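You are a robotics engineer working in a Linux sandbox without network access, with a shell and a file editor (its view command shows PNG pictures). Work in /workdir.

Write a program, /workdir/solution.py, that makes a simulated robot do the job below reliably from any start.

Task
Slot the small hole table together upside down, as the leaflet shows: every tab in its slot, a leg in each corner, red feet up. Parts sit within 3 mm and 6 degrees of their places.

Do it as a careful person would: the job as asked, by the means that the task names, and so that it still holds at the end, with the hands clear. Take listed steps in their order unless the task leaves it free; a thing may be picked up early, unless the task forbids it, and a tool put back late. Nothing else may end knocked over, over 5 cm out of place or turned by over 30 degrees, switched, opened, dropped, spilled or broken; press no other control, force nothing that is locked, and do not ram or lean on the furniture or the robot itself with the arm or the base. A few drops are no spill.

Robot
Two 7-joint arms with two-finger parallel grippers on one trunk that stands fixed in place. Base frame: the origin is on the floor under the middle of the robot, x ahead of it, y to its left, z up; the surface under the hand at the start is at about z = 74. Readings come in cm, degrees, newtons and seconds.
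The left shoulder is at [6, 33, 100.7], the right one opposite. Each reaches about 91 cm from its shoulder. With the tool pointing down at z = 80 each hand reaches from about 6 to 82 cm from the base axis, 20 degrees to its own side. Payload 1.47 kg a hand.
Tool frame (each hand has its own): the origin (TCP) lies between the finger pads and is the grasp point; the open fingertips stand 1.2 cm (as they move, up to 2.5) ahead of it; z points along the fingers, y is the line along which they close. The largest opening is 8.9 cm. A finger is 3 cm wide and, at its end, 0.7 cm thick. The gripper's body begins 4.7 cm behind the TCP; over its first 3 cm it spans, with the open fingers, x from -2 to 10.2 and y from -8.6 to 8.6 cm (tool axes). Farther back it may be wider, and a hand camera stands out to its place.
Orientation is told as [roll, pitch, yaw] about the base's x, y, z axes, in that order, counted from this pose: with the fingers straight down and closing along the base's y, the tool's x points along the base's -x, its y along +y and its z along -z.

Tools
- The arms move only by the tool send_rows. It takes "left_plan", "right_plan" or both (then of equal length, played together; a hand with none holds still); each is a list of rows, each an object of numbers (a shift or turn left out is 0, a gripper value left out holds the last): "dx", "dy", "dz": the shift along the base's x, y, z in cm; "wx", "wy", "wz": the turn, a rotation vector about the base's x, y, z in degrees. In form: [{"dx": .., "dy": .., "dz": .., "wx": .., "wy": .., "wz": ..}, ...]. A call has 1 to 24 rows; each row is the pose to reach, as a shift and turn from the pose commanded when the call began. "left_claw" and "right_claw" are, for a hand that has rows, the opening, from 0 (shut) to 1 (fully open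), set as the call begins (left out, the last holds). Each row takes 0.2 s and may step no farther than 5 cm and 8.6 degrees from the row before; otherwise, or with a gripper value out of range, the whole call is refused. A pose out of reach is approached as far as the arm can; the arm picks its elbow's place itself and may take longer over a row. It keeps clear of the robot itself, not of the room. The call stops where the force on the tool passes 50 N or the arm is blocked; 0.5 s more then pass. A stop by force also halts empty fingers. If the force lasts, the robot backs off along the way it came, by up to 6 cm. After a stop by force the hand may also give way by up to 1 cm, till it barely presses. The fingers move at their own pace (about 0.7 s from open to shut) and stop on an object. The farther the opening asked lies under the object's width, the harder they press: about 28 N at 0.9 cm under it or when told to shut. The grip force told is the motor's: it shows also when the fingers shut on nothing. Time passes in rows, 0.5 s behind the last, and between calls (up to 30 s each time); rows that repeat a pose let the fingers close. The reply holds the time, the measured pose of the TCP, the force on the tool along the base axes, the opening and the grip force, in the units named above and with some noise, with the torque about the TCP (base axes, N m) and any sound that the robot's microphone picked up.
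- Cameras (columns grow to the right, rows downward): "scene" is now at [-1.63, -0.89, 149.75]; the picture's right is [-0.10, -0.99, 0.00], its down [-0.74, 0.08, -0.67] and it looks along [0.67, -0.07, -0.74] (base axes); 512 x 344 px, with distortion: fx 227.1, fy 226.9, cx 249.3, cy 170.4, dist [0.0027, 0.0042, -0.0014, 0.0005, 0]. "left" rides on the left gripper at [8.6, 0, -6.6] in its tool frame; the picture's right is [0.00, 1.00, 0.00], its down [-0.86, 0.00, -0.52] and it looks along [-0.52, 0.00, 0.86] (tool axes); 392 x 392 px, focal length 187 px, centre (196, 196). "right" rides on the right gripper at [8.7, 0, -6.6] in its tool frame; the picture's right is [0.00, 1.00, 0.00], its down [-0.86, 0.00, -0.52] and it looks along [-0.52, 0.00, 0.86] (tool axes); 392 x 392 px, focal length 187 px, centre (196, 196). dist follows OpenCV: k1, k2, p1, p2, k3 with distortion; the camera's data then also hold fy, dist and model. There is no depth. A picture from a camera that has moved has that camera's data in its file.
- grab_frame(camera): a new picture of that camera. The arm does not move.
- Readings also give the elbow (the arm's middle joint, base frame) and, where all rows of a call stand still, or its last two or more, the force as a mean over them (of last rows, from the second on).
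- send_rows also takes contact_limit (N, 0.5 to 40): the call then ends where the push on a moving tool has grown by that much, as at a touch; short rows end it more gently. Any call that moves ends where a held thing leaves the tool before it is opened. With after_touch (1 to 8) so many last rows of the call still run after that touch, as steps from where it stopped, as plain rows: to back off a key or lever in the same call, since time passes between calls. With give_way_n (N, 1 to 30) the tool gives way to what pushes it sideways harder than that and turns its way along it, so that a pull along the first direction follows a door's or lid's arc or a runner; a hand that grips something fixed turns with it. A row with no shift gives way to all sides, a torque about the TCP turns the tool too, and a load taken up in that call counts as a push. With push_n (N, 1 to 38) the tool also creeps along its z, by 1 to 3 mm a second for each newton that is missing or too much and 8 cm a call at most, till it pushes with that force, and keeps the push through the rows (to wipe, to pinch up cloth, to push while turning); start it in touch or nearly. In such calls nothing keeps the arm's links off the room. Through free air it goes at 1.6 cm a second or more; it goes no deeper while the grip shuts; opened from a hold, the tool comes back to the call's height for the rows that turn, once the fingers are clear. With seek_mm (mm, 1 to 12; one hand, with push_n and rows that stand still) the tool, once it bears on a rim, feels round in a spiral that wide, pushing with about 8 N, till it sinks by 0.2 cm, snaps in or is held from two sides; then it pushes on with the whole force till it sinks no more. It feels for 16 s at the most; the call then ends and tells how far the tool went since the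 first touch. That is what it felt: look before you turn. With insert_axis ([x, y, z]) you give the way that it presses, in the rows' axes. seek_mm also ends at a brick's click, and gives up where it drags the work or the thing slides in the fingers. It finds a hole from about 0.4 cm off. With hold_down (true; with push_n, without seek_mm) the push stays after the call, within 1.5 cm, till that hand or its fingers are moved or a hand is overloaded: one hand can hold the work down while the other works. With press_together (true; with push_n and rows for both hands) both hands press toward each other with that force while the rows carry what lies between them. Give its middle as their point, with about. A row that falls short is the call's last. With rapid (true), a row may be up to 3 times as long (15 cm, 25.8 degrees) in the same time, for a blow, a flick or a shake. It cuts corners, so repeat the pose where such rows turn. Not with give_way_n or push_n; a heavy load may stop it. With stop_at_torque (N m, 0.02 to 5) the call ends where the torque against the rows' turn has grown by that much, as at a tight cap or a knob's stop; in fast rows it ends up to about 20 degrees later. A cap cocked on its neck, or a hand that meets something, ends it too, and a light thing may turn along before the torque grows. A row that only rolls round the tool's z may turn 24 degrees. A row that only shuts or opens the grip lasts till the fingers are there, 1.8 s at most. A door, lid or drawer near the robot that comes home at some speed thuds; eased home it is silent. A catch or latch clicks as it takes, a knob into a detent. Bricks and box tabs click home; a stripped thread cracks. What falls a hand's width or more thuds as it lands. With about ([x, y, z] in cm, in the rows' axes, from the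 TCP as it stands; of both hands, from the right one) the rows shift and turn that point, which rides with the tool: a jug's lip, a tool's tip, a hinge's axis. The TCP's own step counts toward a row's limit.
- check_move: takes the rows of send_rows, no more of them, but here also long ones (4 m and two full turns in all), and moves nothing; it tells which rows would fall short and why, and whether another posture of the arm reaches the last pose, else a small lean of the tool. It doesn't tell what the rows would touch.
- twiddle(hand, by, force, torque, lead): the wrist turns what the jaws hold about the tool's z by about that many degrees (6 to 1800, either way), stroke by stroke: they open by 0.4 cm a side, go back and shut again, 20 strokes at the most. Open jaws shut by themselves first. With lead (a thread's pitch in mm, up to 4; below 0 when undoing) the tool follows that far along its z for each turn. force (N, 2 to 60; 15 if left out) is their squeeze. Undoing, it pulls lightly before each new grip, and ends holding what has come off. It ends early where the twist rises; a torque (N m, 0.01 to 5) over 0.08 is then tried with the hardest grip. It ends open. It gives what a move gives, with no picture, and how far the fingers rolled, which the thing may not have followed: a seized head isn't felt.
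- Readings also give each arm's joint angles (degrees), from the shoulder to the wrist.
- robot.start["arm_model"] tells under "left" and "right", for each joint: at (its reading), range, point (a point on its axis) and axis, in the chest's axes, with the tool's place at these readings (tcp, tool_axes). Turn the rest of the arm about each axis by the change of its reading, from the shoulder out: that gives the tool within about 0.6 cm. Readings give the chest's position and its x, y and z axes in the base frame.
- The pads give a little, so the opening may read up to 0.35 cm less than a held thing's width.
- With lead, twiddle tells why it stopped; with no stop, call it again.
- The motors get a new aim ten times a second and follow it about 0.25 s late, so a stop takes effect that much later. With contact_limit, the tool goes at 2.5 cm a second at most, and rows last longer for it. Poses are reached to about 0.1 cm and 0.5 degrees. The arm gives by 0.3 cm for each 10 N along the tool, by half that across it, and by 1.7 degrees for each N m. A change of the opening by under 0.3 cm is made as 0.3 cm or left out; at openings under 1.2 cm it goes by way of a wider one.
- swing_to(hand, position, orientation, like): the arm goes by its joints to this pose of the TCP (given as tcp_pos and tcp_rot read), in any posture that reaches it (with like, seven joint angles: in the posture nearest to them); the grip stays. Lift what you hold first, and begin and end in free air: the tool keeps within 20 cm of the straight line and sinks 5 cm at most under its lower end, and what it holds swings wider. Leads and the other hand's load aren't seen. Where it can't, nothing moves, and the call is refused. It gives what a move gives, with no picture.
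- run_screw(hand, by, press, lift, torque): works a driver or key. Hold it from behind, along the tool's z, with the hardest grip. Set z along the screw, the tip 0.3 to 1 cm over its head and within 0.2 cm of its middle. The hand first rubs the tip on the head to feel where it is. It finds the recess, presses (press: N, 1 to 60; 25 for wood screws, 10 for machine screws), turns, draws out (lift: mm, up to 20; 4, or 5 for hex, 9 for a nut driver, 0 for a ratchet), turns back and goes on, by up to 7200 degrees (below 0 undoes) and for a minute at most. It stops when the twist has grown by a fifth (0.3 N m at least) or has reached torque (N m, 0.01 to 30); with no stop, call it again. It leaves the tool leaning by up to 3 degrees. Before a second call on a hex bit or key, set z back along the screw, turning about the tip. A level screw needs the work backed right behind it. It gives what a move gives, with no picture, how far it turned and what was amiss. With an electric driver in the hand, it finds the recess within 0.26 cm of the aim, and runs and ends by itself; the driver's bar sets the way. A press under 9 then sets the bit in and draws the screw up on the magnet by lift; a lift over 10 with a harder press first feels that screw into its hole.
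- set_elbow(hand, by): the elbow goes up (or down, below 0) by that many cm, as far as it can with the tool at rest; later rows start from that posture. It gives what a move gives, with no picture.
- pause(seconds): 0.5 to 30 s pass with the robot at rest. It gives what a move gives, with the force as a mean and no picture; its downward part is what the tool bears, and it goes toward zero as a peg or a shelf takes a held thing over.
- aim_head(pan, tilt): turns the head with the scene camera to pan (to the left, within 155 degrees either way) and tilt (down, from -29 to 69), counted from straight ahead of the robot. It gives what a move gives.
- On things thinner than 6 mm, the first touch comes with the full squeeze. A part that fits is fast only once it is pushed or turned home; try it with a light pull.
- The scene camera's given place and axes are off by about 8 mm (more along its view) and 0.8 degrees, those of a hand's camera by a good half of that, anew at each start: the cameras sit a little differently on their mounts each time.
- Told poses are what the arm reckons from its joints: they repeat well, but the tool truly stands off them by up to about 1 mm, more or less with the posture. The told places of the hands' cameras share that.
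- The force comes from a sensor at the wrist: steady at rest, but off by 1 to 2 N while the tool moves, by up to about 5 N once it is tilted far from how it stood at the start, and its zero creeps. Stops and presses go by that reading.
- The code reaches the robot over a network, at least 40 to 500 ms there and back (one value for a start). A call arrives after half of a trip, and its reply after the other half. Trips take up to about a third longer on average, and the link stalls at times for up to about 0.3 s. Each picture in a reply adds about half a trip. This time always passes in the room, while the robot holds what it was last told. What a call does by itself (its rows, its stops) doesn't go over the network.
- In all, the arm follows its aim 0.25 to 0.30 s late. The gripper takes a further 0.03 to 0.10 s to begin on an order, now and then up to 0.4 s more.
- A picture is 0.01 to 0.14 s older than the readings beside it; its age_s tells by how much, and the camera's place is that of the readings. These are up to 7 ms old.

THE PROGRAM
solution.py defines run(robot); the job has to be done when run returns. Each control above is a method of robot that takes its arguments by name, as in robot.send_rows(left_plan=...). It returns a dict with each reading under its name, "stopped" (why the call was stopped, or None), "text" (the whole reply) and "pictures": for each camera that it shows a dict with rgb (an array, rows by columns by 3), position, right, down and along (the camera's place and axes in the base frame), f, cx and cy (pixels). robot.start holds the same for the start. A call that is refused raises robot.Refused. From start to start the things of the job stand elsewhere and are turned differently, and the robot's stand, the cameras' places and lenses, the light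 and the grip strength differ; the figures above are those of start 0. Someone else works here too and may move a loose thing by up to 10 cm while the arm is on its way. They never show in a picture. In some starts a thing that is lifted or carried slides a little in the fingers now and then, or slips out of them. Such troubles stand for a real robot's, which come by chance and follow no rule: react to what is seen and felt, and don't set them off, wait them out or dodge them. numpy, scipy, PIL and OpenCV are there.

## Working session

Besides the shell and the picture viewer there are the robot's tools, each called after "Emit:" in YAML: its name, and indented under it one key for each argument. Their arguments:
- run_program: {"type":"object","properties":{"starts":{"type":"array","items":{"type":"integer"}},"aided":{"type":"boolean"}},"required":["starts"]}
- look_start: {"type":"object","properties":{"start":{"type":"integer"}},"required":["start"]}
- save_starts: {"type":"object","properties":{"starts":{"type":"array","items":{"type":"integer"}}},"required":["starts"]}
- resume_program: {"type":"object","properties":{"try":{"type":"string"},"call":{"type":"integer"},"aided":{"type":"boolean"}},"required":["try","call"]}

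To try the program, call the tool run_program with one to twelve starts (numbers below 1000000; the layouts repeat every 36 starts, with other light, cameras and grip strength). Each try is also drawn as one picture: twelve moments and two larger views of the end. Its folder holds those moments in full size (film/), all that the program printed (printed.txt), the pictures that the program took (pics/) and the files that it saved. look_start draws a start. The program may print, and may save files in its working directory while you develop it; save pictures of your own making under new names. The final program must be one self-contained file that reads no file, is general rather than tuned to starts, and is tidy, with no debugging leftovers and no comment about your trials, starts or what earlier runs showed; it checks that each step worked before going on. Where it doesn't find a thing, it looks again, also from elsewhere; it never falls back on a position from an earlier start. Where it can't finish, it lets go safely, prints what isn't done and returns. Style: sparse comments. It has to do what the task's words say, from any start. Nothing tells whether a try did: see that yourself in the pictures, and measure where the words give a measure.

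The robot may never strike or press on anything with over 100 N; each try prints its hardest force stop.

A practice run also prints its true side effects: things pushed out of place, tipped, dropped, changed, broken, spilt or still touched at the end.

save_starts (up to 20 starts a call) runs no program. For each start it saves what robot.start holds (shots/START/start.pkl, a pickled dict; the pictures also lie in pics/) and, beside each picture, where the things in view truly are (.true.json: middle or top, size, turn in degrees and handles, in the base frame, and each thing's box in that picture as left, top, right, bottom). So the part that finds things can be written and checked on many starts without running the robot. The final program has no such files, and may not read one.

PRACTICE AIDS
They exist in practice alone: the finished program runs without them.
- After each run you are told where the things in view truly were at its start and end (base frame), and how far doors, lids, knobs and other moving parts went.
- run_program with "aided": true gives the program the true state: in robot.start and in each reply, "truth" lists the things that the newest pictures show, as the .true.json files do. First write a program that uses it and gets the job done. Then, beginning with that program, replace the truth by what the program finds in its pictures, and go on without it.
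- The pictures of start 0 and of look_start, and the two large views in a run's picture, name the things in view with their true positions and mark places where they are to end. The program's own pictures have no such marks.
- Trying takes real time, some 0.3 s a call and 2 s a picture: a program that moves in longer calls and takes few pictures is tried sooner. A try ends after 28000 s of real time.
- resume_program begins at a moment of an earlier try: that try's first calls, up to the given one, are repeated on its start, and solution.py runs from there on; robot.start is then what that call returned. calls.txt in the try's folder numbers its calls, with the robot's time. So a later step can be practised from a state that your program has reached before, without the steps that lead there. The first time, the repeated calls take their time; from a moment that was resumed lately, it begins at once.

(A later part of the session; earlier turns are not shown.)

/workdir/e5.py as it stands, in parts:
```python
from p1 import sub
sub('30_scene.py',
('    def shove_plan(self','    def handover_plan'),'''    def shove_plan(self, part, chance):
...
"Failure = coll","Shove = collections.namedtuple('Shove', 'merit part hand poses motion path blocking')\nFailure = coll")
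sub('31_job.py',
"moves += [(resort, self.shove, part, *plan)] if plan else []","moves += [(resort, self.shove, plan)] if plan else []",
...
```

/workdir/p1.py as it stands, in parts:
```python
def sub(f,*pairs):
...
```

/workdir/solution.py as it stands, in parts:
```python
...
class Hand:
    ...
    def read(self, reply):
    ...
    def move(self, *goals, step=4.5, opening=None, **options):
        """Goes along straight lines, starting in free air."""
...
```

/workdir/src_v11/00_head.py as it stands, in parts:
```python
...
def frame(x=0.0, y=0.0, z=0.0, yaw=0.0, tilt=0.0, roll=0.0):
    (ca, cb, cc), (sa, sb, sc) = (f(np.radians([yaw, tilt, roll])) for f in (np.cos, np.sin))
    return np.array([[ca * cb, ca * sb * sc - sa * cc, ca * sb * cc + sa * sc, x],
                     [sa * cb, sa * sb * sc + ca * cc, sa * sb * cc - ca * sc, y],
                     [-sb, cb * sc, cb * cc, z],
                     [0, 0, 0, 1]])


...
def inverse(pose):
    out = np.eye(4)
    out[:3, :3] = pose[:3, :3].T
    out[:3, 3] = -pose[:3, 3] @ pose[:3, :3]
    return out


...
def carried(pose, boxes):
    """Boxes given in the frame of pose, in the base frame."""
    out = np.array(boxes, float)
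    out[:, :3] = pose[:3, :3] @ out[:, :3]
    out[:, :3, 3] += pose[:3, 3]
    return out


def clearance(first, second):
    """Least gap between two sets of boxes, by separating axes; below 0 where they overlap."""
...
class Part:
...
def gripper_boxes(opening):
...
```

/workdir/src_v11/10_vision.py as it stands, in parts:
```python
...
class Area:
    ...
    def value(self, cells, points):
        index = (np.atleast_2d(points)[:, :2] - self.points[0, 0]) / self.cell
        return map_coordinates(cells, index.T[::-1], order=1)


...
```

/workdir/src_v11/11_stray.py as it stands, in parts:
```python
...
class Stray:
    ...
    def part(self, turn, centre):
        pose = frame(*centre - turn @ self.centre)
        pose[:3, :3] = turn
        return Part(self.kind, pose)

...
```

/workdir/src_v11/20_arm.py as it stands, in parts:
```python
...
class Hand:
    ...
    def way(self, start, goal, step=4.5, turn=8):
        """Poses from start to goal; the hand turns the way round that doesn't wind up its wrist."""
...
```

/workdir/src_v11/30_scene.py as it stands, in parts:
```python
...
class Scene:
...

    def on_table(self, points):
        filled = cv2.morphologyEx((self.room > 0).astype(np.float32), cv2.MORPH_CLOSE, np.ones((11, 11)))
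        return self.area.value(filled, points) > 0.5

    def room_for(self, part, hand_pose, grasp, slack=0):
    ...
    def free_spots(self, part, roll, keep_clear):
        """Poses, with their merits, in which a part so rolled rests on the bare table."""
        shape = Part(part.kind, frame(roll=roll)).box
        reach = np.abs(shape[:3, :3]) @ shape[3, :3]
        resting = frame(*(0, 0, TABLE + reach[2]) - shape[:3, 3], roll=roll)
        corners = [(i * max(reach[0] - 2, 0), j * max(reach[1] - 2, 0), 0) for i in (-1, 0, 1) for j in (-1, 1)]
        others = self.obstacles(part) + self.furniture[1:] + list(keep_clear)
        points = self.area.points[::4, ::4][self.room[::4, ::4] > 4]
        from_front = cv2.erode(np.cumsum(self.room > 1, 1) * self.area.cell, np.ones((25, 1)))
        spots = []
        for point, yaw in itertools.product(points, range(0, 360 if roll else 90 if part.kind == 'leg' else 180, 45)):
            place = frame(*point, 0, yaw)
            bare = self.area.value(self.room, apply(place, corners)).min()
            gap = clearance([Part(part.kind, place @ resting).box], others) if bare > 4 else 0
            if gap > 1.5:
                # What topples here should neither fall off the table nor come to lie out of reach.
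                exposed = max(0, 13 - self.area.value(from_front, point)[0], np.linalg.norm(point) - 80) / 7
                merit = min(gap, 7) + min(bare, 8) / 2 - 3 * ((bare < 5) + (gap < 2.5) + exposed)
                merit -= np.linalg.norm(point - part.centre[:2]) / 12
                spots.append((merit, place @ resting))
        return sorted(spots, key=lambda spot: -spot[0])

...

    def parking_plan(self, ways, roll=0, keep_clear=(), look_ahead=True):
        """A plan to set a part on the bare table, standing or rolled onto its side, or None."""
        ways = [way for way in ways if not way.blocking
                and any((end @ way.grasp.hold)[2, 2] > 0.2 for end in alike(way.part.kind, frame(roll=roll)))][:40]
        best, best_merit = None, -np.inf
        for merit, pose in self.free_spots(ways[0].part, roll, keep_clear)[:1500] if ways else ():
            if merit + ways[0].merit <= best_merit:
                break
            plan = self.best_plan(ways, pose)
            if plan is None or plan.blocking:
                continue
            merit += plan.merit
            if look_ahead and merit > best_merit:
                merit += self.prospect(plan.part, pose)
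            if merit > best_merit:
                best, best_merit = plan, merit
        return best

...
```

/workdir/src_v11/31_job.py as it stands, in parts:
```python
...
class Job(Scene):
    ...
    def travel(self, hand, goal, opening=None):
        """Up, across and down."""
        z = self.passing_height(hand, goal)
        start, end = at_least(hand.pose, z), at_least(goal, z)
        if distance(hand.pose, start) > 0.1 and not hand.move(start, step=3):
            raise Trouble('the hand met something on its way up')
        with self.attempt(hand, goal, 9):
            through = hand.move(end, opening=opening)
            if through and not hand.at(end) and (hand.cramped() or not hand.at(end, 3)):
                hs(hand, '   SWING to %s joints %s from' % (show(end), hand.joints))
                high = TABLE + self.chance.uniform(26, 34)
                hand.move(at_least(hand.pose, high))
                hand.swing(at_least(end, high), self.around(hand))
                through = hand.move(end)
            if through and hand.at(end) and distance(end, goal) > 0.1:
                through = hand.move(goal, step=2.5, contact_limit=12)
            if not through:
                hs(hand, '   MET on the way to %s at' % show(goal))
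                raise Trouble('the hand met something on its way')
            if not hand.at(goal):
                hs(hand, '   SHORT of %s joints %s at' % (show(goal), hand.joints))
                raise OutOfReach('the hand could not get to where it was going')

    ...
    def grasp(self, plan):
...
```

```bash
cd /workdir && cat src/00_head.py src/25_grasps.py; cat p1.py; cat final.py
```

```text
"""Slots the small hole table together upside down: ribs, aprons, then legs.

Lengths are in cm, angles in degrees. Poses are 4x4 matrices in the base frame.
A hand's frame has z toward the wrist and x away from its camera; a part's
frame lies in the middle of its top, with z up and x along its length.
"""
import collections
import contextlib
import itertools

import cv2
import numpy as np
from scipy import fft
from scipy.ndimage import map_coordinates
from scipy.optimize import linear_sum_assignment
from scipy.spatial.transform import Rotation

TABLE = 74.0
PLATE_HALF = (12.8, 10.3)
PLATE_THICK = 0.6
PLATE_TOP = TABLE + PLATE_THICK
STRIP_THICK, STRIP_BODY, TAB = 0.4, 4.5, 0.5
RACK_TOP = 5.4
LEG_SIDE, LEG_BODY, FOOT_RADIUS, FOOT = 4.0, 10.4, 1.6, 0.6

# Half length, tab middle and half length, hole radius and middles, notch middle and edge.
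STRIPS = {
    'long rib': (11.75, 4.0, 1.2, 1.18, (-4, 0, 4), 7.5, 'top'),
    'cross rib': (9.25, 2.4, 1.0, 1.18, (0,), 5.0, 'bottom'),
    'long apron': (12.2, 8.2, 1.2, 0.78, (-10, -5, 0, 5, 10), None, None),
    'short apron': (9.25, 5.6, 1.0, 0.78, (-7.5, -2.5, 2.5, 7.5), None, None),
}

# The leaflet's steps in order: each part's places on the plate as x, y, yaw.
STEPS = {
    'long rib': [(0, 5.0, 0), (0, -5.0, 0)],
    'cross rib': [(7.5, 0, 90), (-7.5, 0, 90)],
    'long apron': [(0, 9.52, 0), (0, -9.52, 0)],
    'short apron': [(12.02, 0, 90), (-12.02, 0, 90)],
    'leg': [(x, y, 0) for x in (9.76, -9.76) for y in (7.26, -7.26)],
}


# ---------------------------------------------------------------- geometry

def frame(x=0.0, y=0.0, z=0.0, yaw=0.0, tilt=0.0, roll=0.0):
    (ca, cb, cc), (sa, sb, sc) = (f(np.radians([yaw, tilt, roll])) for f in (np.cos, np.sin))
    return np.array([[ca * cb, ca * sb * sc - sa * cc, ca * sb * cc + sa * sc, x],
                     [sa * cb, sa * sb * sc + ca * cc, sa * sb * cc - ca * sc, y],
                     [-sb, cb * sc, cb * cc, z],
                     [0, 0, 0, 1]])


def angles(pose):
    """Yaw, tilt and roll, as frame takes them."""
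    return np.degrees([np.arctan2(pose[1, 0], pose[0, 0]), -np.arcsin(np.clip(pose[2, 0], -1, 1)),
                       np.arctan2(pose[2, 1], pose[2, 2])])


def heading(pose):
    return angles(pose)[0]


def wrap(angle, period=360):
    return (angle + period / 2) % period - period / 2


def inverse(pose):
    out = np.eye(4)
    out[:3, :3] = pose[:3, :3].T
    out[:3, 3] = -pose[:3, 3] @ pose[:3, :3]
    return out


def apply(pose, points):
    return np.asarray(points, float) @ pose[:3, :3].T + pose[:3, 3]


def shifted(pose, x=0.0, y=0.0, z=0.0):
    return frame(x, y, z) @ pose


def at_least(pose, height):
    return shifted(pose, z=max(0, height - pose[2, 3]))


def turn_between(a, b):
    """Rotation vector, about the base's axes, that takes pose a to pose b."""
    return Rotation.from_matrix(b[:3, :3] @ a[:3, :3].T).as_rotvec(degrees=True)


def distance(a, b):
    return np.linalg.norm(a[:3, 3] - b[:3, 3])


def box(pose, xs, ys, zs):
    """A box as its centre's pose, with its half sizes in the last row."""
    low, high = np.sort([xs, ys, zs]).T
    out = pose @ frame(*(low + high) / 2)
    out[3, :3] = (high - low) / 2
    return out


def grown(b, margin):
    out = b.copy()
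    out[3, :3] += margin
    return out


def carried(pose, boxes):
    """Boxes given in the frame of pose, in the base frame."""
    out = np.array(boxes, float)
    out[:, :3] = pose[:3, :3] @ out[:, :3]
    out[:, :3, 3] += pose[:3, 3]
    return out


def clearance(first, second):
    """Least gap between two sets of boxes, by separating axes; below 0 where they overlap."""
    if not len(first) or not len(second):
        return np.inf
    a, b = (np.array(side, float) for side in (first, second))
    # Pairs whose upright bounding boxes lie far apart need no closer look.
    extent_a, extent_b = ((np.abs(side[:, :3, :3]) @ side[:, 3, :3, None])[..., 0] for side in (a, b))
    rough = (np.abs(a[:, None, :3, 3] - b[:, :3, 3]) - extent_a[:, None] - extent_b).max(2)
    i, j = np.nonzero(rough <= max(3, rough.min()))
    a, b = a[i], b[j]
    sides_a, sides_b = (side[:, :3, :3].transpose(0, 2, 1) for side in (a, b))
    crossed = np.cross(sides_a[:, :, None], sides_b[:, None]).reshape(-1, 9, 3)
    axes = np.concatenate([sides_a, sides_b, crossed], 1)
    length = np.linalg.norm(axes, axis=2)
    gaps = np.abs(axes @ (a - b)[:, :3, 3:])
    for side in (a, b):
        gaps -= np.abs(axes @ side[:, :3, :3]) @ side[:, 3, :3, None]
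    return np.where(length > 1e-3, gaps[..., 0] / np.maximum(length, 1e-3), -np.inf).max(1).min()


def hidden(eye, points, boxes):
    """Which points have a box between them and the eye."""
    out = np.zeros(len(points), bool)
    for b in boxes:
        start = (eye - b[:3, 3]) @ b[:3, :3]
        ray = (points - eye) @ b[:3, :3] + 1e-9
        near, far = (-b[3, :3] - start) / ray, (b[3, :3] - start) / ray
        enter, leave = np.minimum(near, far).max(1), np.maximum(near, far).min(1)
        out |= (enter < leave) & (enter < 0.995) & (enter > 0)
    return out


# ---------------------------------------------------------------- shapes

def line(a, b, spacing=0.6):
    """Samples along a flat outline that has its material on the left: x, y and direction."""
    a, b = np.array(a, float), np.array(b, float)
    length = np.linalg.norm(b - a)
    count = max(1, round(length / spacing) - 1)
    share = np.arange(1, count + 1)[:, None] / (count + 1)
    return np.c_[a + share * (b - a), np.tile((b - a) / length, (count, 1))]


def path(*corners):
    return np.vstack([line(a, b) for a, b in zip(corners, corners[1:])])


def rectangle(x, y, half_x, half_y, hole=False):
    corners = [(x + i * half_x, y + j * half_y) for i, j in ((-1, -1), (1, -1), (1, 1), (-1, 1), (-1, -1))]
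    return path(*corners[::-1 if hole else 1])


def circle(x, y, radius, hole=False, count=12):
    angle = np.arange(count) * 2 * np.pi / count
    sense = -1 if hole else 1
    return np.c_[x + radius * np.cos(angle), y + radius * np.sin(angle),
                 -sense * np.sin(angle), sense * np.cos(angle)]


def extrude(outline, face, depth, shown=(1, 0, 1)):
    """Edge samples of an outline on a face: point, direction, the normals of face and wall, the
    wall's depth, and whether the edge shows when the eye sees the face, the wall, or both."""
    count = len(outline)
    flat = np.zeros((count, 1))
    along = np.c_[outline[:, 2:], flat] @ face[:3, :3].T
    normal = np.tile(face[:3, 2], (count, 1))
    return np.c_[apply(face, np.c_[outline[:, :2], flat]), along, normal, np.cross(along, normal),
                 flat + depth, flat, flat + shown]


def plate_edges():
    cuts = [circle(x, y, 0.78, True) for x in (-10, -5, 0, 5, 10) for y in (-7.5, -2.5, 2.5, 7.5)]
    for kind, (_, tab, half, *_) in STRIPS.items():
        for (x, y, yaw), side in itertools.product(STEPS[kind], (-tab, tab)):
            cuts.append(rectangle(x, side, 0.23, half, True) if yaw else rectangle(side, y, half, 0.23, True))
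    return extrude(np.vstack(cuts + [rectangle(0, 0, *PLATE_HALF)]), frame(), PLATE_THICK)


def strip_edges(kind):
    end, tab, half, radius, holes, notch, edge = STRIPS[kind]
    low, middle, gap = -STRIP_BODY, -STRIP_BODY / 2, 0.25
    top, bottom = [(end, 0), (0, 0)], [(0, low), (tab - half, low), (tab - half, low - TAB),
                                       (tab + half, low - TAB), (tab + half, low), (end, low)]
    if edge == 'top':
        top[1:1] = [(notch + gap, 0), (notch + gap, middle), (notch - gap, middle), (notch - gap, 0)]
    if edge == 'bottom':
        bottom[-1:-1] = [(notch - gap, low), (notch - gap, middle), (notch + gap, middle), (notch + gap, low)]
    right = path(*bottom, *top)
    outline = np.vstack([right, right * [-1, 1, 1, -1]])
    cuts = np.vstack([circle(x, middle, radius, True) for x in holes])
    faces = [frame(yaw=yaw) @ frame(y=-STRIP_THICK / 2, roll=90) for yaw in (0, 180)]
    ends = np.vstack([line((x, -np.sign(x) * 0.2), (x, np.sign(x) * 0.2), 0.1) for x in (end, -end)])
    return np.vstack([extrude(ends, frame(), 0)] + [extrude(cuts, face, STRIP_THICK) for face in faces]
                     + [extrude(outline, face, STRIP_THICK, (1, 1, 1)) for face in faces])


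def leg_edges():
    half, contour = LEG_SIDE / 2 - 0.085, (1, 1, 0)
    side = path((-half, -LEG_BODY), (half, -LEG_BODY), (half, 0), (-half, 0))
    faces = [frame(yaw=yaw) @ frame(y=-half, z=-FOOT, roll=90) for yaw in (0, 90, 180, 270)]
    foot = circle(0, 0, FOOT_RADIUS, count=20)
    return np.vstack([extrude(foot, frame(z=-0.1), 0, (1, 0, 0)), extrude(foot, frame(z=-FOOT), 0, (0, 1, 1))]
                     + [extrude(side, face, LEG_SIDE, contour) for face in faces])


EDGES = {'plate': plate_edges(), 'leg': leg_edges(), **{kind: strip_edges(kind) for kind in STRIPS}}


class Part:
    def __init__(self, kind, pose):
        self.kind, self.pose = kind, pose

    @property
    def box(self):
        if self.kind == 'plate':
            (x, y), depth = PLATE_HALF, PLATE_THICK
        elif self.kind == 'leg':
            x, y, depth = LEG_SIDE / 2, LEG_SIDE / 2, LEG_BODY + FOOT
        else:
            x, y, depth = STRIPS[self.kind][0], STRIP_THICK / 2, STRIP_BODY + TAB
        return box(self.pose, (-x, x), (-y, y), (-depth, 0))

    @property
    def centre(self):
        return self.box[:3, 3]

    @property
    def upright(self):
        return self.pose[2, 2] > 0.98 and abs(self.pose[2, 0]) < 0.02

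    def on(self, base):
        """The part in the frame in which base, its own frame so far, is given."""
        return Part(self.kind, base @ self.pose)


SEATS = [Part(kind, frame(x, y, LEG_BODY + FOOT if kind == 'leg' else STRIP_BODY, yaw))
         for kind, places in STEPS.items() for x, y, yaw in places]


def fingertip(opening):
    return np.interp(opening, (0, 4.3, 7.3, 8.9), (2.44, 2.2, 1.75, 1.23))


def gripper_boxes(opening):
    half, tip, here = opening / 2, -fingertip(opening), frame()
    wide = 6 + 0.3 * opening
    camera = box(here, (-10.2, -3.8), (-4.5, 4.5), (4.7, 9))
    boxes = [camera, box(here, (-2.2, 2.2), (-wide, wide), (4.7, 9)), box(here, (-3.8, 0), (-6, 6), (5.2, 9)),
             box(here, (-4.5, 4.8), (-6.5, 6.5), (7.6, 30))]
    finger = (0.9, 0, 1.2), (1.2, 1.2, 4), (1.8, 4, 5.3), (2.6, 5.3, 7.2)
    for side, (thick, start, end) in itertools.product((-1, 1), finger):
        boxes.append(box(here, (-1.5, 1.5), (side * half, side * (half + thick)), (tip + start, tip + end)))
    return np.array(boxes)



# ---------------------------------------------------------------- grasps

# The hand's pose on a part before and after the fingers close.
Grasp = collections.namedtuple('Grasp', 'pose hold width opening cost')
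Plan = collections.namedtuple('Plan', 'merit part hand start grasp end blocking')
NO_PLAN = -8


def alike(kind, pose):
    """The poses in which a part looks the same."""
    return [pose @ frame(yaw=yaw) for yaw in range(0, 360, 90 if kind == 'leg' else 180)]


def nearest_alike(kind, pose, to):
    return min(alike(kind, pose), key=lambda other: np.linalg.norm(turn_between(other, to)))


def present_hold(hand):
    return Plan(0, hand.load(), hand, hand.load().pose, hand.grasp, None, [])


def swept(plan):
    """The gripper's boxes at the start of a plan and at its end."""
    poses = [plan.start @ plan.grasp.pose] + ([] if plan.end is None else [plan.end @ plan.grasp.hold])
    return np.vstack([carried(pose, gripper_boxes(plan.grasp.opening)) for pose in poses])


def cheapest(grasps, count):
    return sorted(grasps, key=lambda grasp: grasp.cost)[:count]


def way_out(hand_pose):
    """The steepest direction in which the fingers slide off what lies between them."""
    up = (0, 0, 1) - hand_pose[2, 1] * hand_pose[:3, 1]
    return up / np.linalg.norm(up)


def fitting_grasps(kind):
    """Grasps from above on a part that stands upright."""
    if kind == 'leg':
        holds = [(frame(max(0, tilt - 45) / 15, 0, -1.4, tilt=tilt), abs(tilt - 15) / 15)
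                 for tilt in (15, 0, 30, 45, 60)]
        return [Grasp(hold, hold, LEG_SIDE, 6.5, cost) for hold, cost in holds]
    holds = [(frame(x, 0, -0.6, tilt=tilt), abs(tilt - 25) / 12 + abs(x) / 2)
             for tilt, x in ((25, 0), (35, 0), (15, -1.5), (45, 0), (35, 2), (45, 2), (25, -2), (45, 4))]
    return [Grasp(hold, hold, STRIP_THICK, 2.2, cost) for hold, cost in holds]


def rescue_grasps(kind):
    """Grasps at either end of a part that may lie anyhow. A twisted one turns it as the fingers close."""
    found = []
    if kind == 'leg':
        styles = ((0, 6, 0.9), (0, 6, 1.6), (0, 4.8, 0.9), (-25, 7.2, 0.9), (25, 7.2, 0.9))
        for tilt, depth, (twist, opening, off) in itertools.product((-60, -45, -30, 0, 25, 50, 75), (3, 1.4), styles):
            hold = frame(off * np.sign(tilt), 0, -depth, tilt=tilt)
            cost = abs(twist) / 12 + (depth < 2) + (off > 1) + 1.5 * (opening < 5) + abs(tilt) / 60
            found.append(Grasp(frame(yaw=twist) @ hold, hold, LEG_SIDE, opening, cost))
    else:
        styles = ((0.6, 25, 2.2), (0.6, 0, 2.2), (0.6, 45, 2.2), (0.6, 10, 1.3), (-1.3, 0, 2.2))
        for x, (depth, tilt, opening), twist in itertools.product(np.arange(-7.5, 7.6, 1.5), styles, (0, -25, 25)):
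            pad, hand = frame(x, 0, -1), frame(z=1 - depth, tilt=tilt)
            cost = abs(x) / 2.5 + abs(twist) / 15 + 2 * (depth < 0) + (opening < 2) + abs(tilt - 15) / 30
            twisted = pad @ frame(roll=twist) @ hand
            found.append(Grasp(twisted, pad @ hand, STRIP_THICK, opening + abs(twist) / 20, cost))
    flip = frame(z=-(LEG_BODY + FOOT if kind == 'leg' else STRIP_BODY), roll=180)
    return found + [grasp._replace(pose=flip @ grasp.pose, hold=flip @ grasp.hold) for grasp in found]


def pinches():
    """Grasps on just the top edge of an upright strip, against which something may lean."""
    holds = [(frame(x, 0, fingertip(0) - depth), 2 + abs(x) / 2 + depth) for x in (0, -2, 2) for depth in (0.5, 0.9)]
    return [Grasp(hold, hold, STRIP_THICK, 1.6, cost) for hold, cost in holds]


def edge_grasps(kind):
    """Grasps across a strip that lies about flat, with the fingertips just short of its lower edge."""
    if kind == 'leg':
        return []
    _, tab, half, *_ = STRIPS[kind]
    found, tilts, twists = [], (0, 15, -15, 30), (0, -12, 12, -25, 25)
    for x, tilt, twist, yaw in itertools.product(np.arange(-6, 6.1, 1.5), tilts, twists, (0, 180)):
        overlap = half + 1.5 - abs(abs(x) - tab)
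        breadth = STRIP_BODY + TAB * (overlap > 0)
        width, drop = np.abs(frame(roll=twist)[1:3, 1:3]) @ (breadth, STRIP_THICK / 2)
        across = frame(x, 0, -breadth / 2, roll=90 + twist) @ frame(z=0.6 - drop / 2, yaw=yaw)
        hold = across @ frame(tilt / 25, tilt=tilt) @ frame(-1.5 * np.sign(tilt), 0, fingertip(width + 1.3))
        cost = x ** 2 * (10 + abs(tilt)) / 100 + abs(tilt) / 8 + abs(twist) / 12 + 2 * (-0.4 < overlap < 0.6)
        found.append(Grasp(hold, hold, width, width + 1.3, cost))
    return found


def pushes(part):
    """Ways to push a lying part: the place of contact, with x along the push, and the part's motion at each half cm."""
    axes = frame(*part.centre[:2], 0, lie(part))
    length, breadth, _ = np.abs(axes[:3, :3].T @ part.box[:3, :3]) @ part.box[3, :3]
    for turn, share in [(0, 0), (180, 0), *itertools.product((90, 270), (0, 0.5, -0.5, 0.95, -0.95))]:
        course, travel = axes @ frame(yaw=turn), np.arange(0, 15.1, 0.5)
        if share:
            pivot = course @ frame(-breadth, -np.sign(share) * length)
            turns = -np.degrees(travel / (length * (share + np.sign(share))))
            motions = [pivot @ frame(yaw=yaw) @ inverse(pivot) for yaw in turns if abs(yaw) < 50]
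        else:
            motions = [frame(*far * course[:2, 0]) for far in travel]
        yield course @ frame(-(breadth if turn % 180 else length), share * length), motions


def pushing_poses(part, contact):
    """Poses, with their costs, in which the closed fingertips stand half a cm behind a part."""
    fingers, found = gripper_boxes(0)[4:], []
    for height, turn, tilt in itertools.product((0, PLATE_THICK, 2.4, 5.2), range(0, 360, 90), (0, 25)):
        pose = contact @ frame(-4, 0, TABLE + height + 0.15, turn, tilt) @ frame(-1.5 * (tilt > 0), 0, fingertip(0))
        for _ in range(4):
            pose = shifted(pose, *contact[:2, 0] * (clearance(carried(pose, fingers), [part.box]) - 0.5))
        if clearance(carried(shifted(pose, *contact[:2, 0] * 1.2, 0.15), fingers), [part.box]) < 0:
            found.append((pose, height / 4 + tilt / 50 + (turn % 180 == 0)))
    return found


def lie(part):
    """The heading of a part's length."""
    x, y = part.pose[:2, 2 if part.kind == 'leg' else 0]
    return np.degrees(np.arctan2(y, x))


def straightening_grasps():
    holds = [frame(x, 0, 1, tilt=tilt) for x in (0, -2, 2) for tilt in (15, 25, 45)]
    return [Grasp(hold, hold, STRIP_THICK, 3.2, index / 10) for index, hold in enumerate(holds)]


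def by_edges(grasp):
    return abs(grasp.hold[2, 1]) > 0.5
def sub(f,*pairs):
    s=open('/workdir/src/'+f).read()
    for a,b in zip(pairs[::2],pairs[1::2]):
        if isinstance(a,tuple):
            i=s.index(a[0]); j=s.index(a[1],i+1); s=s[:i]+b+s[j:]
        else:
            assert s.count(a)==1,(s.count(a),a); s=s.replace(a,b)
    open('/workdir/src/'+f,'w').write(s)
"""Builds the final program from src/ without the development hooks."""
import ast,glob,sys,collections,re
text=''.join(open(f).read() for f in sorted(glob.glob('/workdir/src/[0-3]*.py')))
lines=text.split('\n'); drop=set()
for node in ast.walk(ast.parse(text)):
    if isinstance(node,ast.Expr) and isinstance(node.value,ast.Call) and getattr(node.value.func,'id','') in ('log','keep','hs','stash','checkpoint'):
        drop|=set(range(node.lineno-1,node.end_lineno))
text='\n'.join(l for i,l in enumerate(lines) if i not in drop and not l.endswith('# dev')).replace('make_job(robot)','Job(robot)')
tree=ast.parse(text)
open(sys.argv[1],'w').write(text)
words=collections.Counter(re.findall(r'[A-Za-z_]\w*',text))
print('lines',text.count('\n'),'once:',[n for n in {getattr(x,'name',None) or getattr(x,'attr',None) or getattr(x,'id',None) for x in ast.walk(tree) if isinstance(x,(ast.FunctionDef,ast.ClassDef)) or isinstance(getattr(x,'ctx',None),ast.Store)} if n and words[n]<2])
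loads={x.attr for x in ast.walk(tree) if isinstance(x,ast.Attribute) and isinstance(x.ctx,ast.Load)}
print('attrs never read:',{x.attr for x in ast.walk(tree) if isinstance(x,ast.Attribute) and isinstance(x.ctx,ast.Store)}-loads)
for f in ast.walk(tree):
    if isinstance(f,ast.FunctionDef):
        st={x.id for x in ast.walk(f) if isinstance(x,ast.Name) and isinstance(x.ctx,ast.Store)}|{a.arg for a in f.args.args}
        ld={x.id for x in ast.walk(f) if isinstance(x,ast.Name) and isinstance(x.ctx,ast.Load)}
        if st-ld-{'_','self'}: print('unused in',f.name,st-ld-{'_','self'})
import builtins
defined={x.id for x in ast.walk(tree) if isinstance(x,ast.Name) and isinstance(x.ctx,ast.Store)}|{x.arg for x in ast.walk(tree) if isinstance(x,ast.arg)}|{x.name for x in ast.walk(tree) if isinstance(x,(ast.FunctionDef,ast.ClassDef,ast.ExceptHandler))}|{(a.asname or a.name) for x in ast.walk(tree) if isinstance(x,(ast.Import,ast.ImportFrom)) for a in x.names}|set(dir(builtins))
print('undefined:',{x.id for x in ast.walk(tree) if isinstance(x,ast.Name)}-defined)
for i,l in enumerate(text.split('\n')):
    if len(l)>120: print(i+1,len(l),l)
```

```bash
cd /workdir && python3 - <<'E'
from p1 import sub
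sub('30_scene.py',
'''    def on_table(self, points):
        filled = cv2.morphologyEx((self.room > 0).astype(np.float32), cv2.MORPH_CLOSE, np.ones((11, 11)))
        return self.area.value(filled, points) > 0.5
''','''    def table_top(self):
        return cv2.morphologyEx((self.room > 0).astype(np.float32), cv2.MORPH_CLOSE, np.ones((11, 11)))

    def on_table(self, points):
        return self.area.value(self.table_top(), points) > 0.5
''',
'np.cumsum(self.room > 1, 1) * self.area.cell','np.cumsum(self.table_top(), 1) * self.area.cell',
'''    def parking_plan(self, ways''','''    def hurdle(self, plan):
        """How far a part has to be lifted to pass straight to the end of a plan."""
        hold, obstacles = plan.grasp.hold, self.obstacles(plan.part)
        shape = [*gripper_boxes(plan.grasp.width), Part(plan.part.kind, inverse(hold)).box]
        path = np.vstack([carried(pose, shape) for pose in plan.hand.way(plan.start @ hold, plan.end @ hold, 2, 30)])
        return next((z for z in range(0, 15, 2) if clearance(carried(frame(z=z), path), obstacles) > 1), 15)

    def parking_plan(self, ways''',
'''            merit += plan.merit
            if look_ahead''','''            merit += plan.merit
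            if merit > best_merit:
                merit -= self.hurdle(plan) / 2.5
            if look_ahead''')
E
./build.sh devtail.py >/dev/null; time python3 t28.py v | tail -75
```

```text
045_start2016 84 from [ 59. -10.] to [ 57. -35.] [25.  5. 14. 14. 57.  0.] 1.3
045_start2016 102 from [55. -3.] to [55. 33.] [36.  5. 11. 12. 55.  0.] 1.3
045_start2016 120 from [ 52. -15.] to [ 57. -19.] [ 7.  5. 17. 14. 57.  0.] 1.3
045_start2019 158 from [ 60. -29.] to [ 52. -42.] [15.  5. 25. 18. 52.  0.] 1.4
045_start2020 84 from [54. -3.] to [ 56. -24.] [21. 15.  9. 15. 56.  0.] 2.2
045_start2020 102 from [54.  6.] to [ 72. -26.] [37. 10.  8. 30. 72.  0.] 2.1
045_start2020 120 from [56. 16.] to [54. 30.] [15.  4. 15. 10. 54.  0.] 1.2
045_start2020 402 from [ 55. -12.] to [ 72. -26.] [21.  5.  9. 30. 72.  0.] 0.3
045_start2021 160 from [ 64. -29.] to [ 78. -36.] [15.  5. 36. 48. 78.  0.] 1.0
045_start2021 365 from [ 54. -30.] to [ 44. -40.] [14.  5. 26. 14. 44.  0.] 0.2
045_start2021 381 from [ 49. -14.] to [ 44. -20.] [ 7.  5. 19.  8. 44.  0.] 0.2
045_start2025 85 from [57. 23.] to [53. 46.] [24.  5. 20. 11. 53.  0.] 1.7
045_start2025 100 from [57. -1.] to [55. -6.] [ 5.  5. 10.  8. 55.  0.] 1.6
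045_start2025 466 from [ 65. -21.] to [ 53. -24.] [12.  5. 24. 11. 53.  0.] 0.2
045_start2026 85 from [52.  1.] to [52. 40.] [39. 16. 12. 16. 52.  0.] 3.4
045_start2026 103 from [53. 10.] to [48. 36.] [27.  5. 15. 12. 48.  0.] 1.5
045_start2026 842 from [ 64. -31.] to [ 60. -38.] [ 8.  5. 26. 22. 60.  0.] 0.5
045_start2027 158 from [ 52. -30.] to [ 40. -31.] [13.  4. 32. 20. 40.  0.] 1.0
045_start2027 260 from [44. -9.] to [ 42. -13.] [ 4.  5. 12. 10. 42.  0.] 0.3
046_start2019 155 from [ 60. -29.] to [ 52. -42.] [15.  5. 25. 18. 52.  0.] 1.5
046_start2026 84 from [52.  1.] to [ 52. -32.] [33. 16. 14. 14. 52.  0.] 3.2
046_start2026 102 from [53. 10.] to [48. 36.] [27.  5. 16. 12. 48.  0.] 1.5
046_start2026 386 from [ 64. -31.] to [ 58. -42.] [12.  5. 26. 18. 58.  0.] 0.5
046_start2028 318 from [ 59. -30.] to [ 45. -29.] [14.  5. 23.  9. 45.  0.] 0.2
046_start2030 317 from [ 62. -29.] to [ 54. -41.] [14.  5. 29. 21. 54.  0.] 0.2
046_start2032 312 from [ 60. -20.] to [ 57. -31.] [11.  5. 23. 16. 57.  0.] 0.2
046_start2033 189 from [ 64. -25.] to [ 50. -25.] [14.  5. 27. 13. 50.  0.] 1.1
046_start2034 329 from [ 52. -31.] to [ 39. -30.] [13.  5. 25. 12. 39.  0.] 0.2
046_start2035 85 from [54. 19.] to [59. 50.] [31. 16.  7. 15. 59.  0.] 2.9
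046_start2035 323 from [ 72. -21.] to [ 63. -32.] [14.  5. 30. 20. 63.  0.] 0.5
046_start2035 403 from [55. 30.] to [59. 38.] [ 9.  5.  9. 13. 59.  0.] 0.3
046_start2036 280 from [47. 13.] to [44. 40.] [27.  5. 10. 13. 44.  0.] 0.4
047_start2033 190 from [ 64. -25.] to [ 50. -25.] [14.  4. 28. 14. 50.  0.] 1.2
047_start2038 84 from [55.  8.] to [56. 32.] [24.  5.  9. 16. 56.  0.] 1.1
047_start2038 101 from [55. -2.] to [54. 18.] [21.  5. 12.  8. 54.  0.] 1.4
047_start2038 386 from [54. 18.] to [58. 24.] [ 7.  5.  8. 12. 58.  0.] 0.3
047_start2039 288 from [44. 27.] to [46. 39.] [12.  5.  8. 16. 46.  0.] 1.0
047_start2039 489 from [ 59. -23.] to [ 66. -33.] [12.  5. 25. 32. 66.  0.] 0.6
047_start2042 324 from [ 60. -32.] to [ 71. -36.] [12.  5. 20. 32. 71.  0.] 0.5
047_start2043 312 from [ 56. -24.] to [ 41. -24.] [16.  5. 30. 14. 41.  0.] 0.3
047_start2044 319 from [ 68. -27.] to [ 50. -27.] [18.  5. 33. 14. 50.  0.] 0.3
047_start2045 317 from [43. 15.] to [46. 36.] [21.  5.  6. 16. 46.  0.] 0.2
047_start2046 369 from [39. 12.] to [40. 27.] [15.  5.  7. 19. 40.  0.] 0.3
047_start2047 296 from [53.  7.] to [ 56. -30.] [38.  5.  6. 17. 56.  0.] 0.6
047_start2047 391 from [ 71. -30.] to [ 54. -30.] [16.  5. 31. 15. 54.  0.] 0.5
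047_start2047 573 from [ 93. -24.] to [ 56. -30.] [37.  5. 54. 17. 56. -3.] 0.6
052_start2049 83 from [53.  3.] to [56. 29.] [26.  5.  6. 14. 56.  0.] 1.3
052_start2049 366 from [ 66. -41.] to [ 54. -39.] [12.  5. 25. 14. 54.  0.] 0.2
052_start2050 83 from [49. -3.] to [50. 38.] [41.  5. 13. 15. 50.  0.] 1.1
052_start2050 365 from [ 49. -16.] to [76. -4.] [29. 10.  7. 40. 76. -1.] 1.8
052_start2052 83 from [ 59. -10.] to [ 57. -35.] [25.  5. 14. 13. 57.  0.] 1.4
052_start2052 101 from [55. -3.] to [57. 33.] [36.  5. 19. 14. 57.  0.] 1.3
052_start2052 119 from [ 52. -15.] to [ 57. -19.] [ 7.  5. 16. 20. 57.  0.] 1.4
052_start2052 191 from [ 57. -11.] to [ 57. -19.] [ 8.  5. 12. 20. 57.  0.] 1.2
052_start2052 479 from [ 57. -19.] to [79. -9.] [24. 10. 20. 34. 79. -1.] 1.0
052_start2055 160 from [ 60. -29.] to [ 52. -42.] [15.  5. 25. 19. 52.  0.] 1.5
052_start2056 84 from [54.  6.] to [56. 46.] [40. 15.  7. 16. 56.  0.] 3.3
052_start2056 110 from [54. -3.] to [ 56. -22.] [19. 15.  8. 10. 56.  0.] 2.9
052_start2056 127 from [56. 16.] to [56. 46.] [30.  5. 10. 16. 56.  0.] 1.4
052_start2056 238 from [ 74. -26.] to [ 56. -22.] [18.  5. 31. 10. 56.  0.] 0.7
052_start2056 269 from [ 64. -30.] to [ 54. -32.] [10.  5. 21. 10. 54.  0.] 0.8
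052_start2056 300 from [ 56. -22.] to [ 84. -28.] [28.  5. 10. 40. 84. -1.] 0.9
052_start2056 531 from [ 56. -18.] to [82. 14.] [41. 10.  9. 35. 82. -1.] 1.2
052_start2057 158 from [ 64. -29.] to [ 78. -31.] [14.  5. 36. 51. 78. -1.] 1.0
052_start2057 364 from [ 49. -14.] to [ 44. -19.] [ 7.  5. 20.  8. 44.  0.] 0.6
052_start2057 421 from [ 54. -30.] to [ 78. -31.] [24.  5. 27. 51. 78. -1.] 0.6
66 mean len,height,front0,front1,x,merit [19.71  6.21 18.41 18.34 56.14 -0.14]
high>12 6 mid 4 end front<9 4 x>78 6 high&near edge 5
real	1m27.787s
user	1m27.858s
sys	0m0.068s
```

```bash
cd /workdir && python3 - <<'E'
from p1 import sub
sub('31_job.py','through = hand.move(end, opening=opening)','through = hand.move(end, step=3 if hand.held else 4.5, opening=opening)')
E
./build.sh devtail.py; python3 -c "import ast;ast.parse(open('solution.py').read())"; df -h /workdir | tail -1
```

```text
2274 solution.py
/dev/vda        252G   11G   71G  13% /
```

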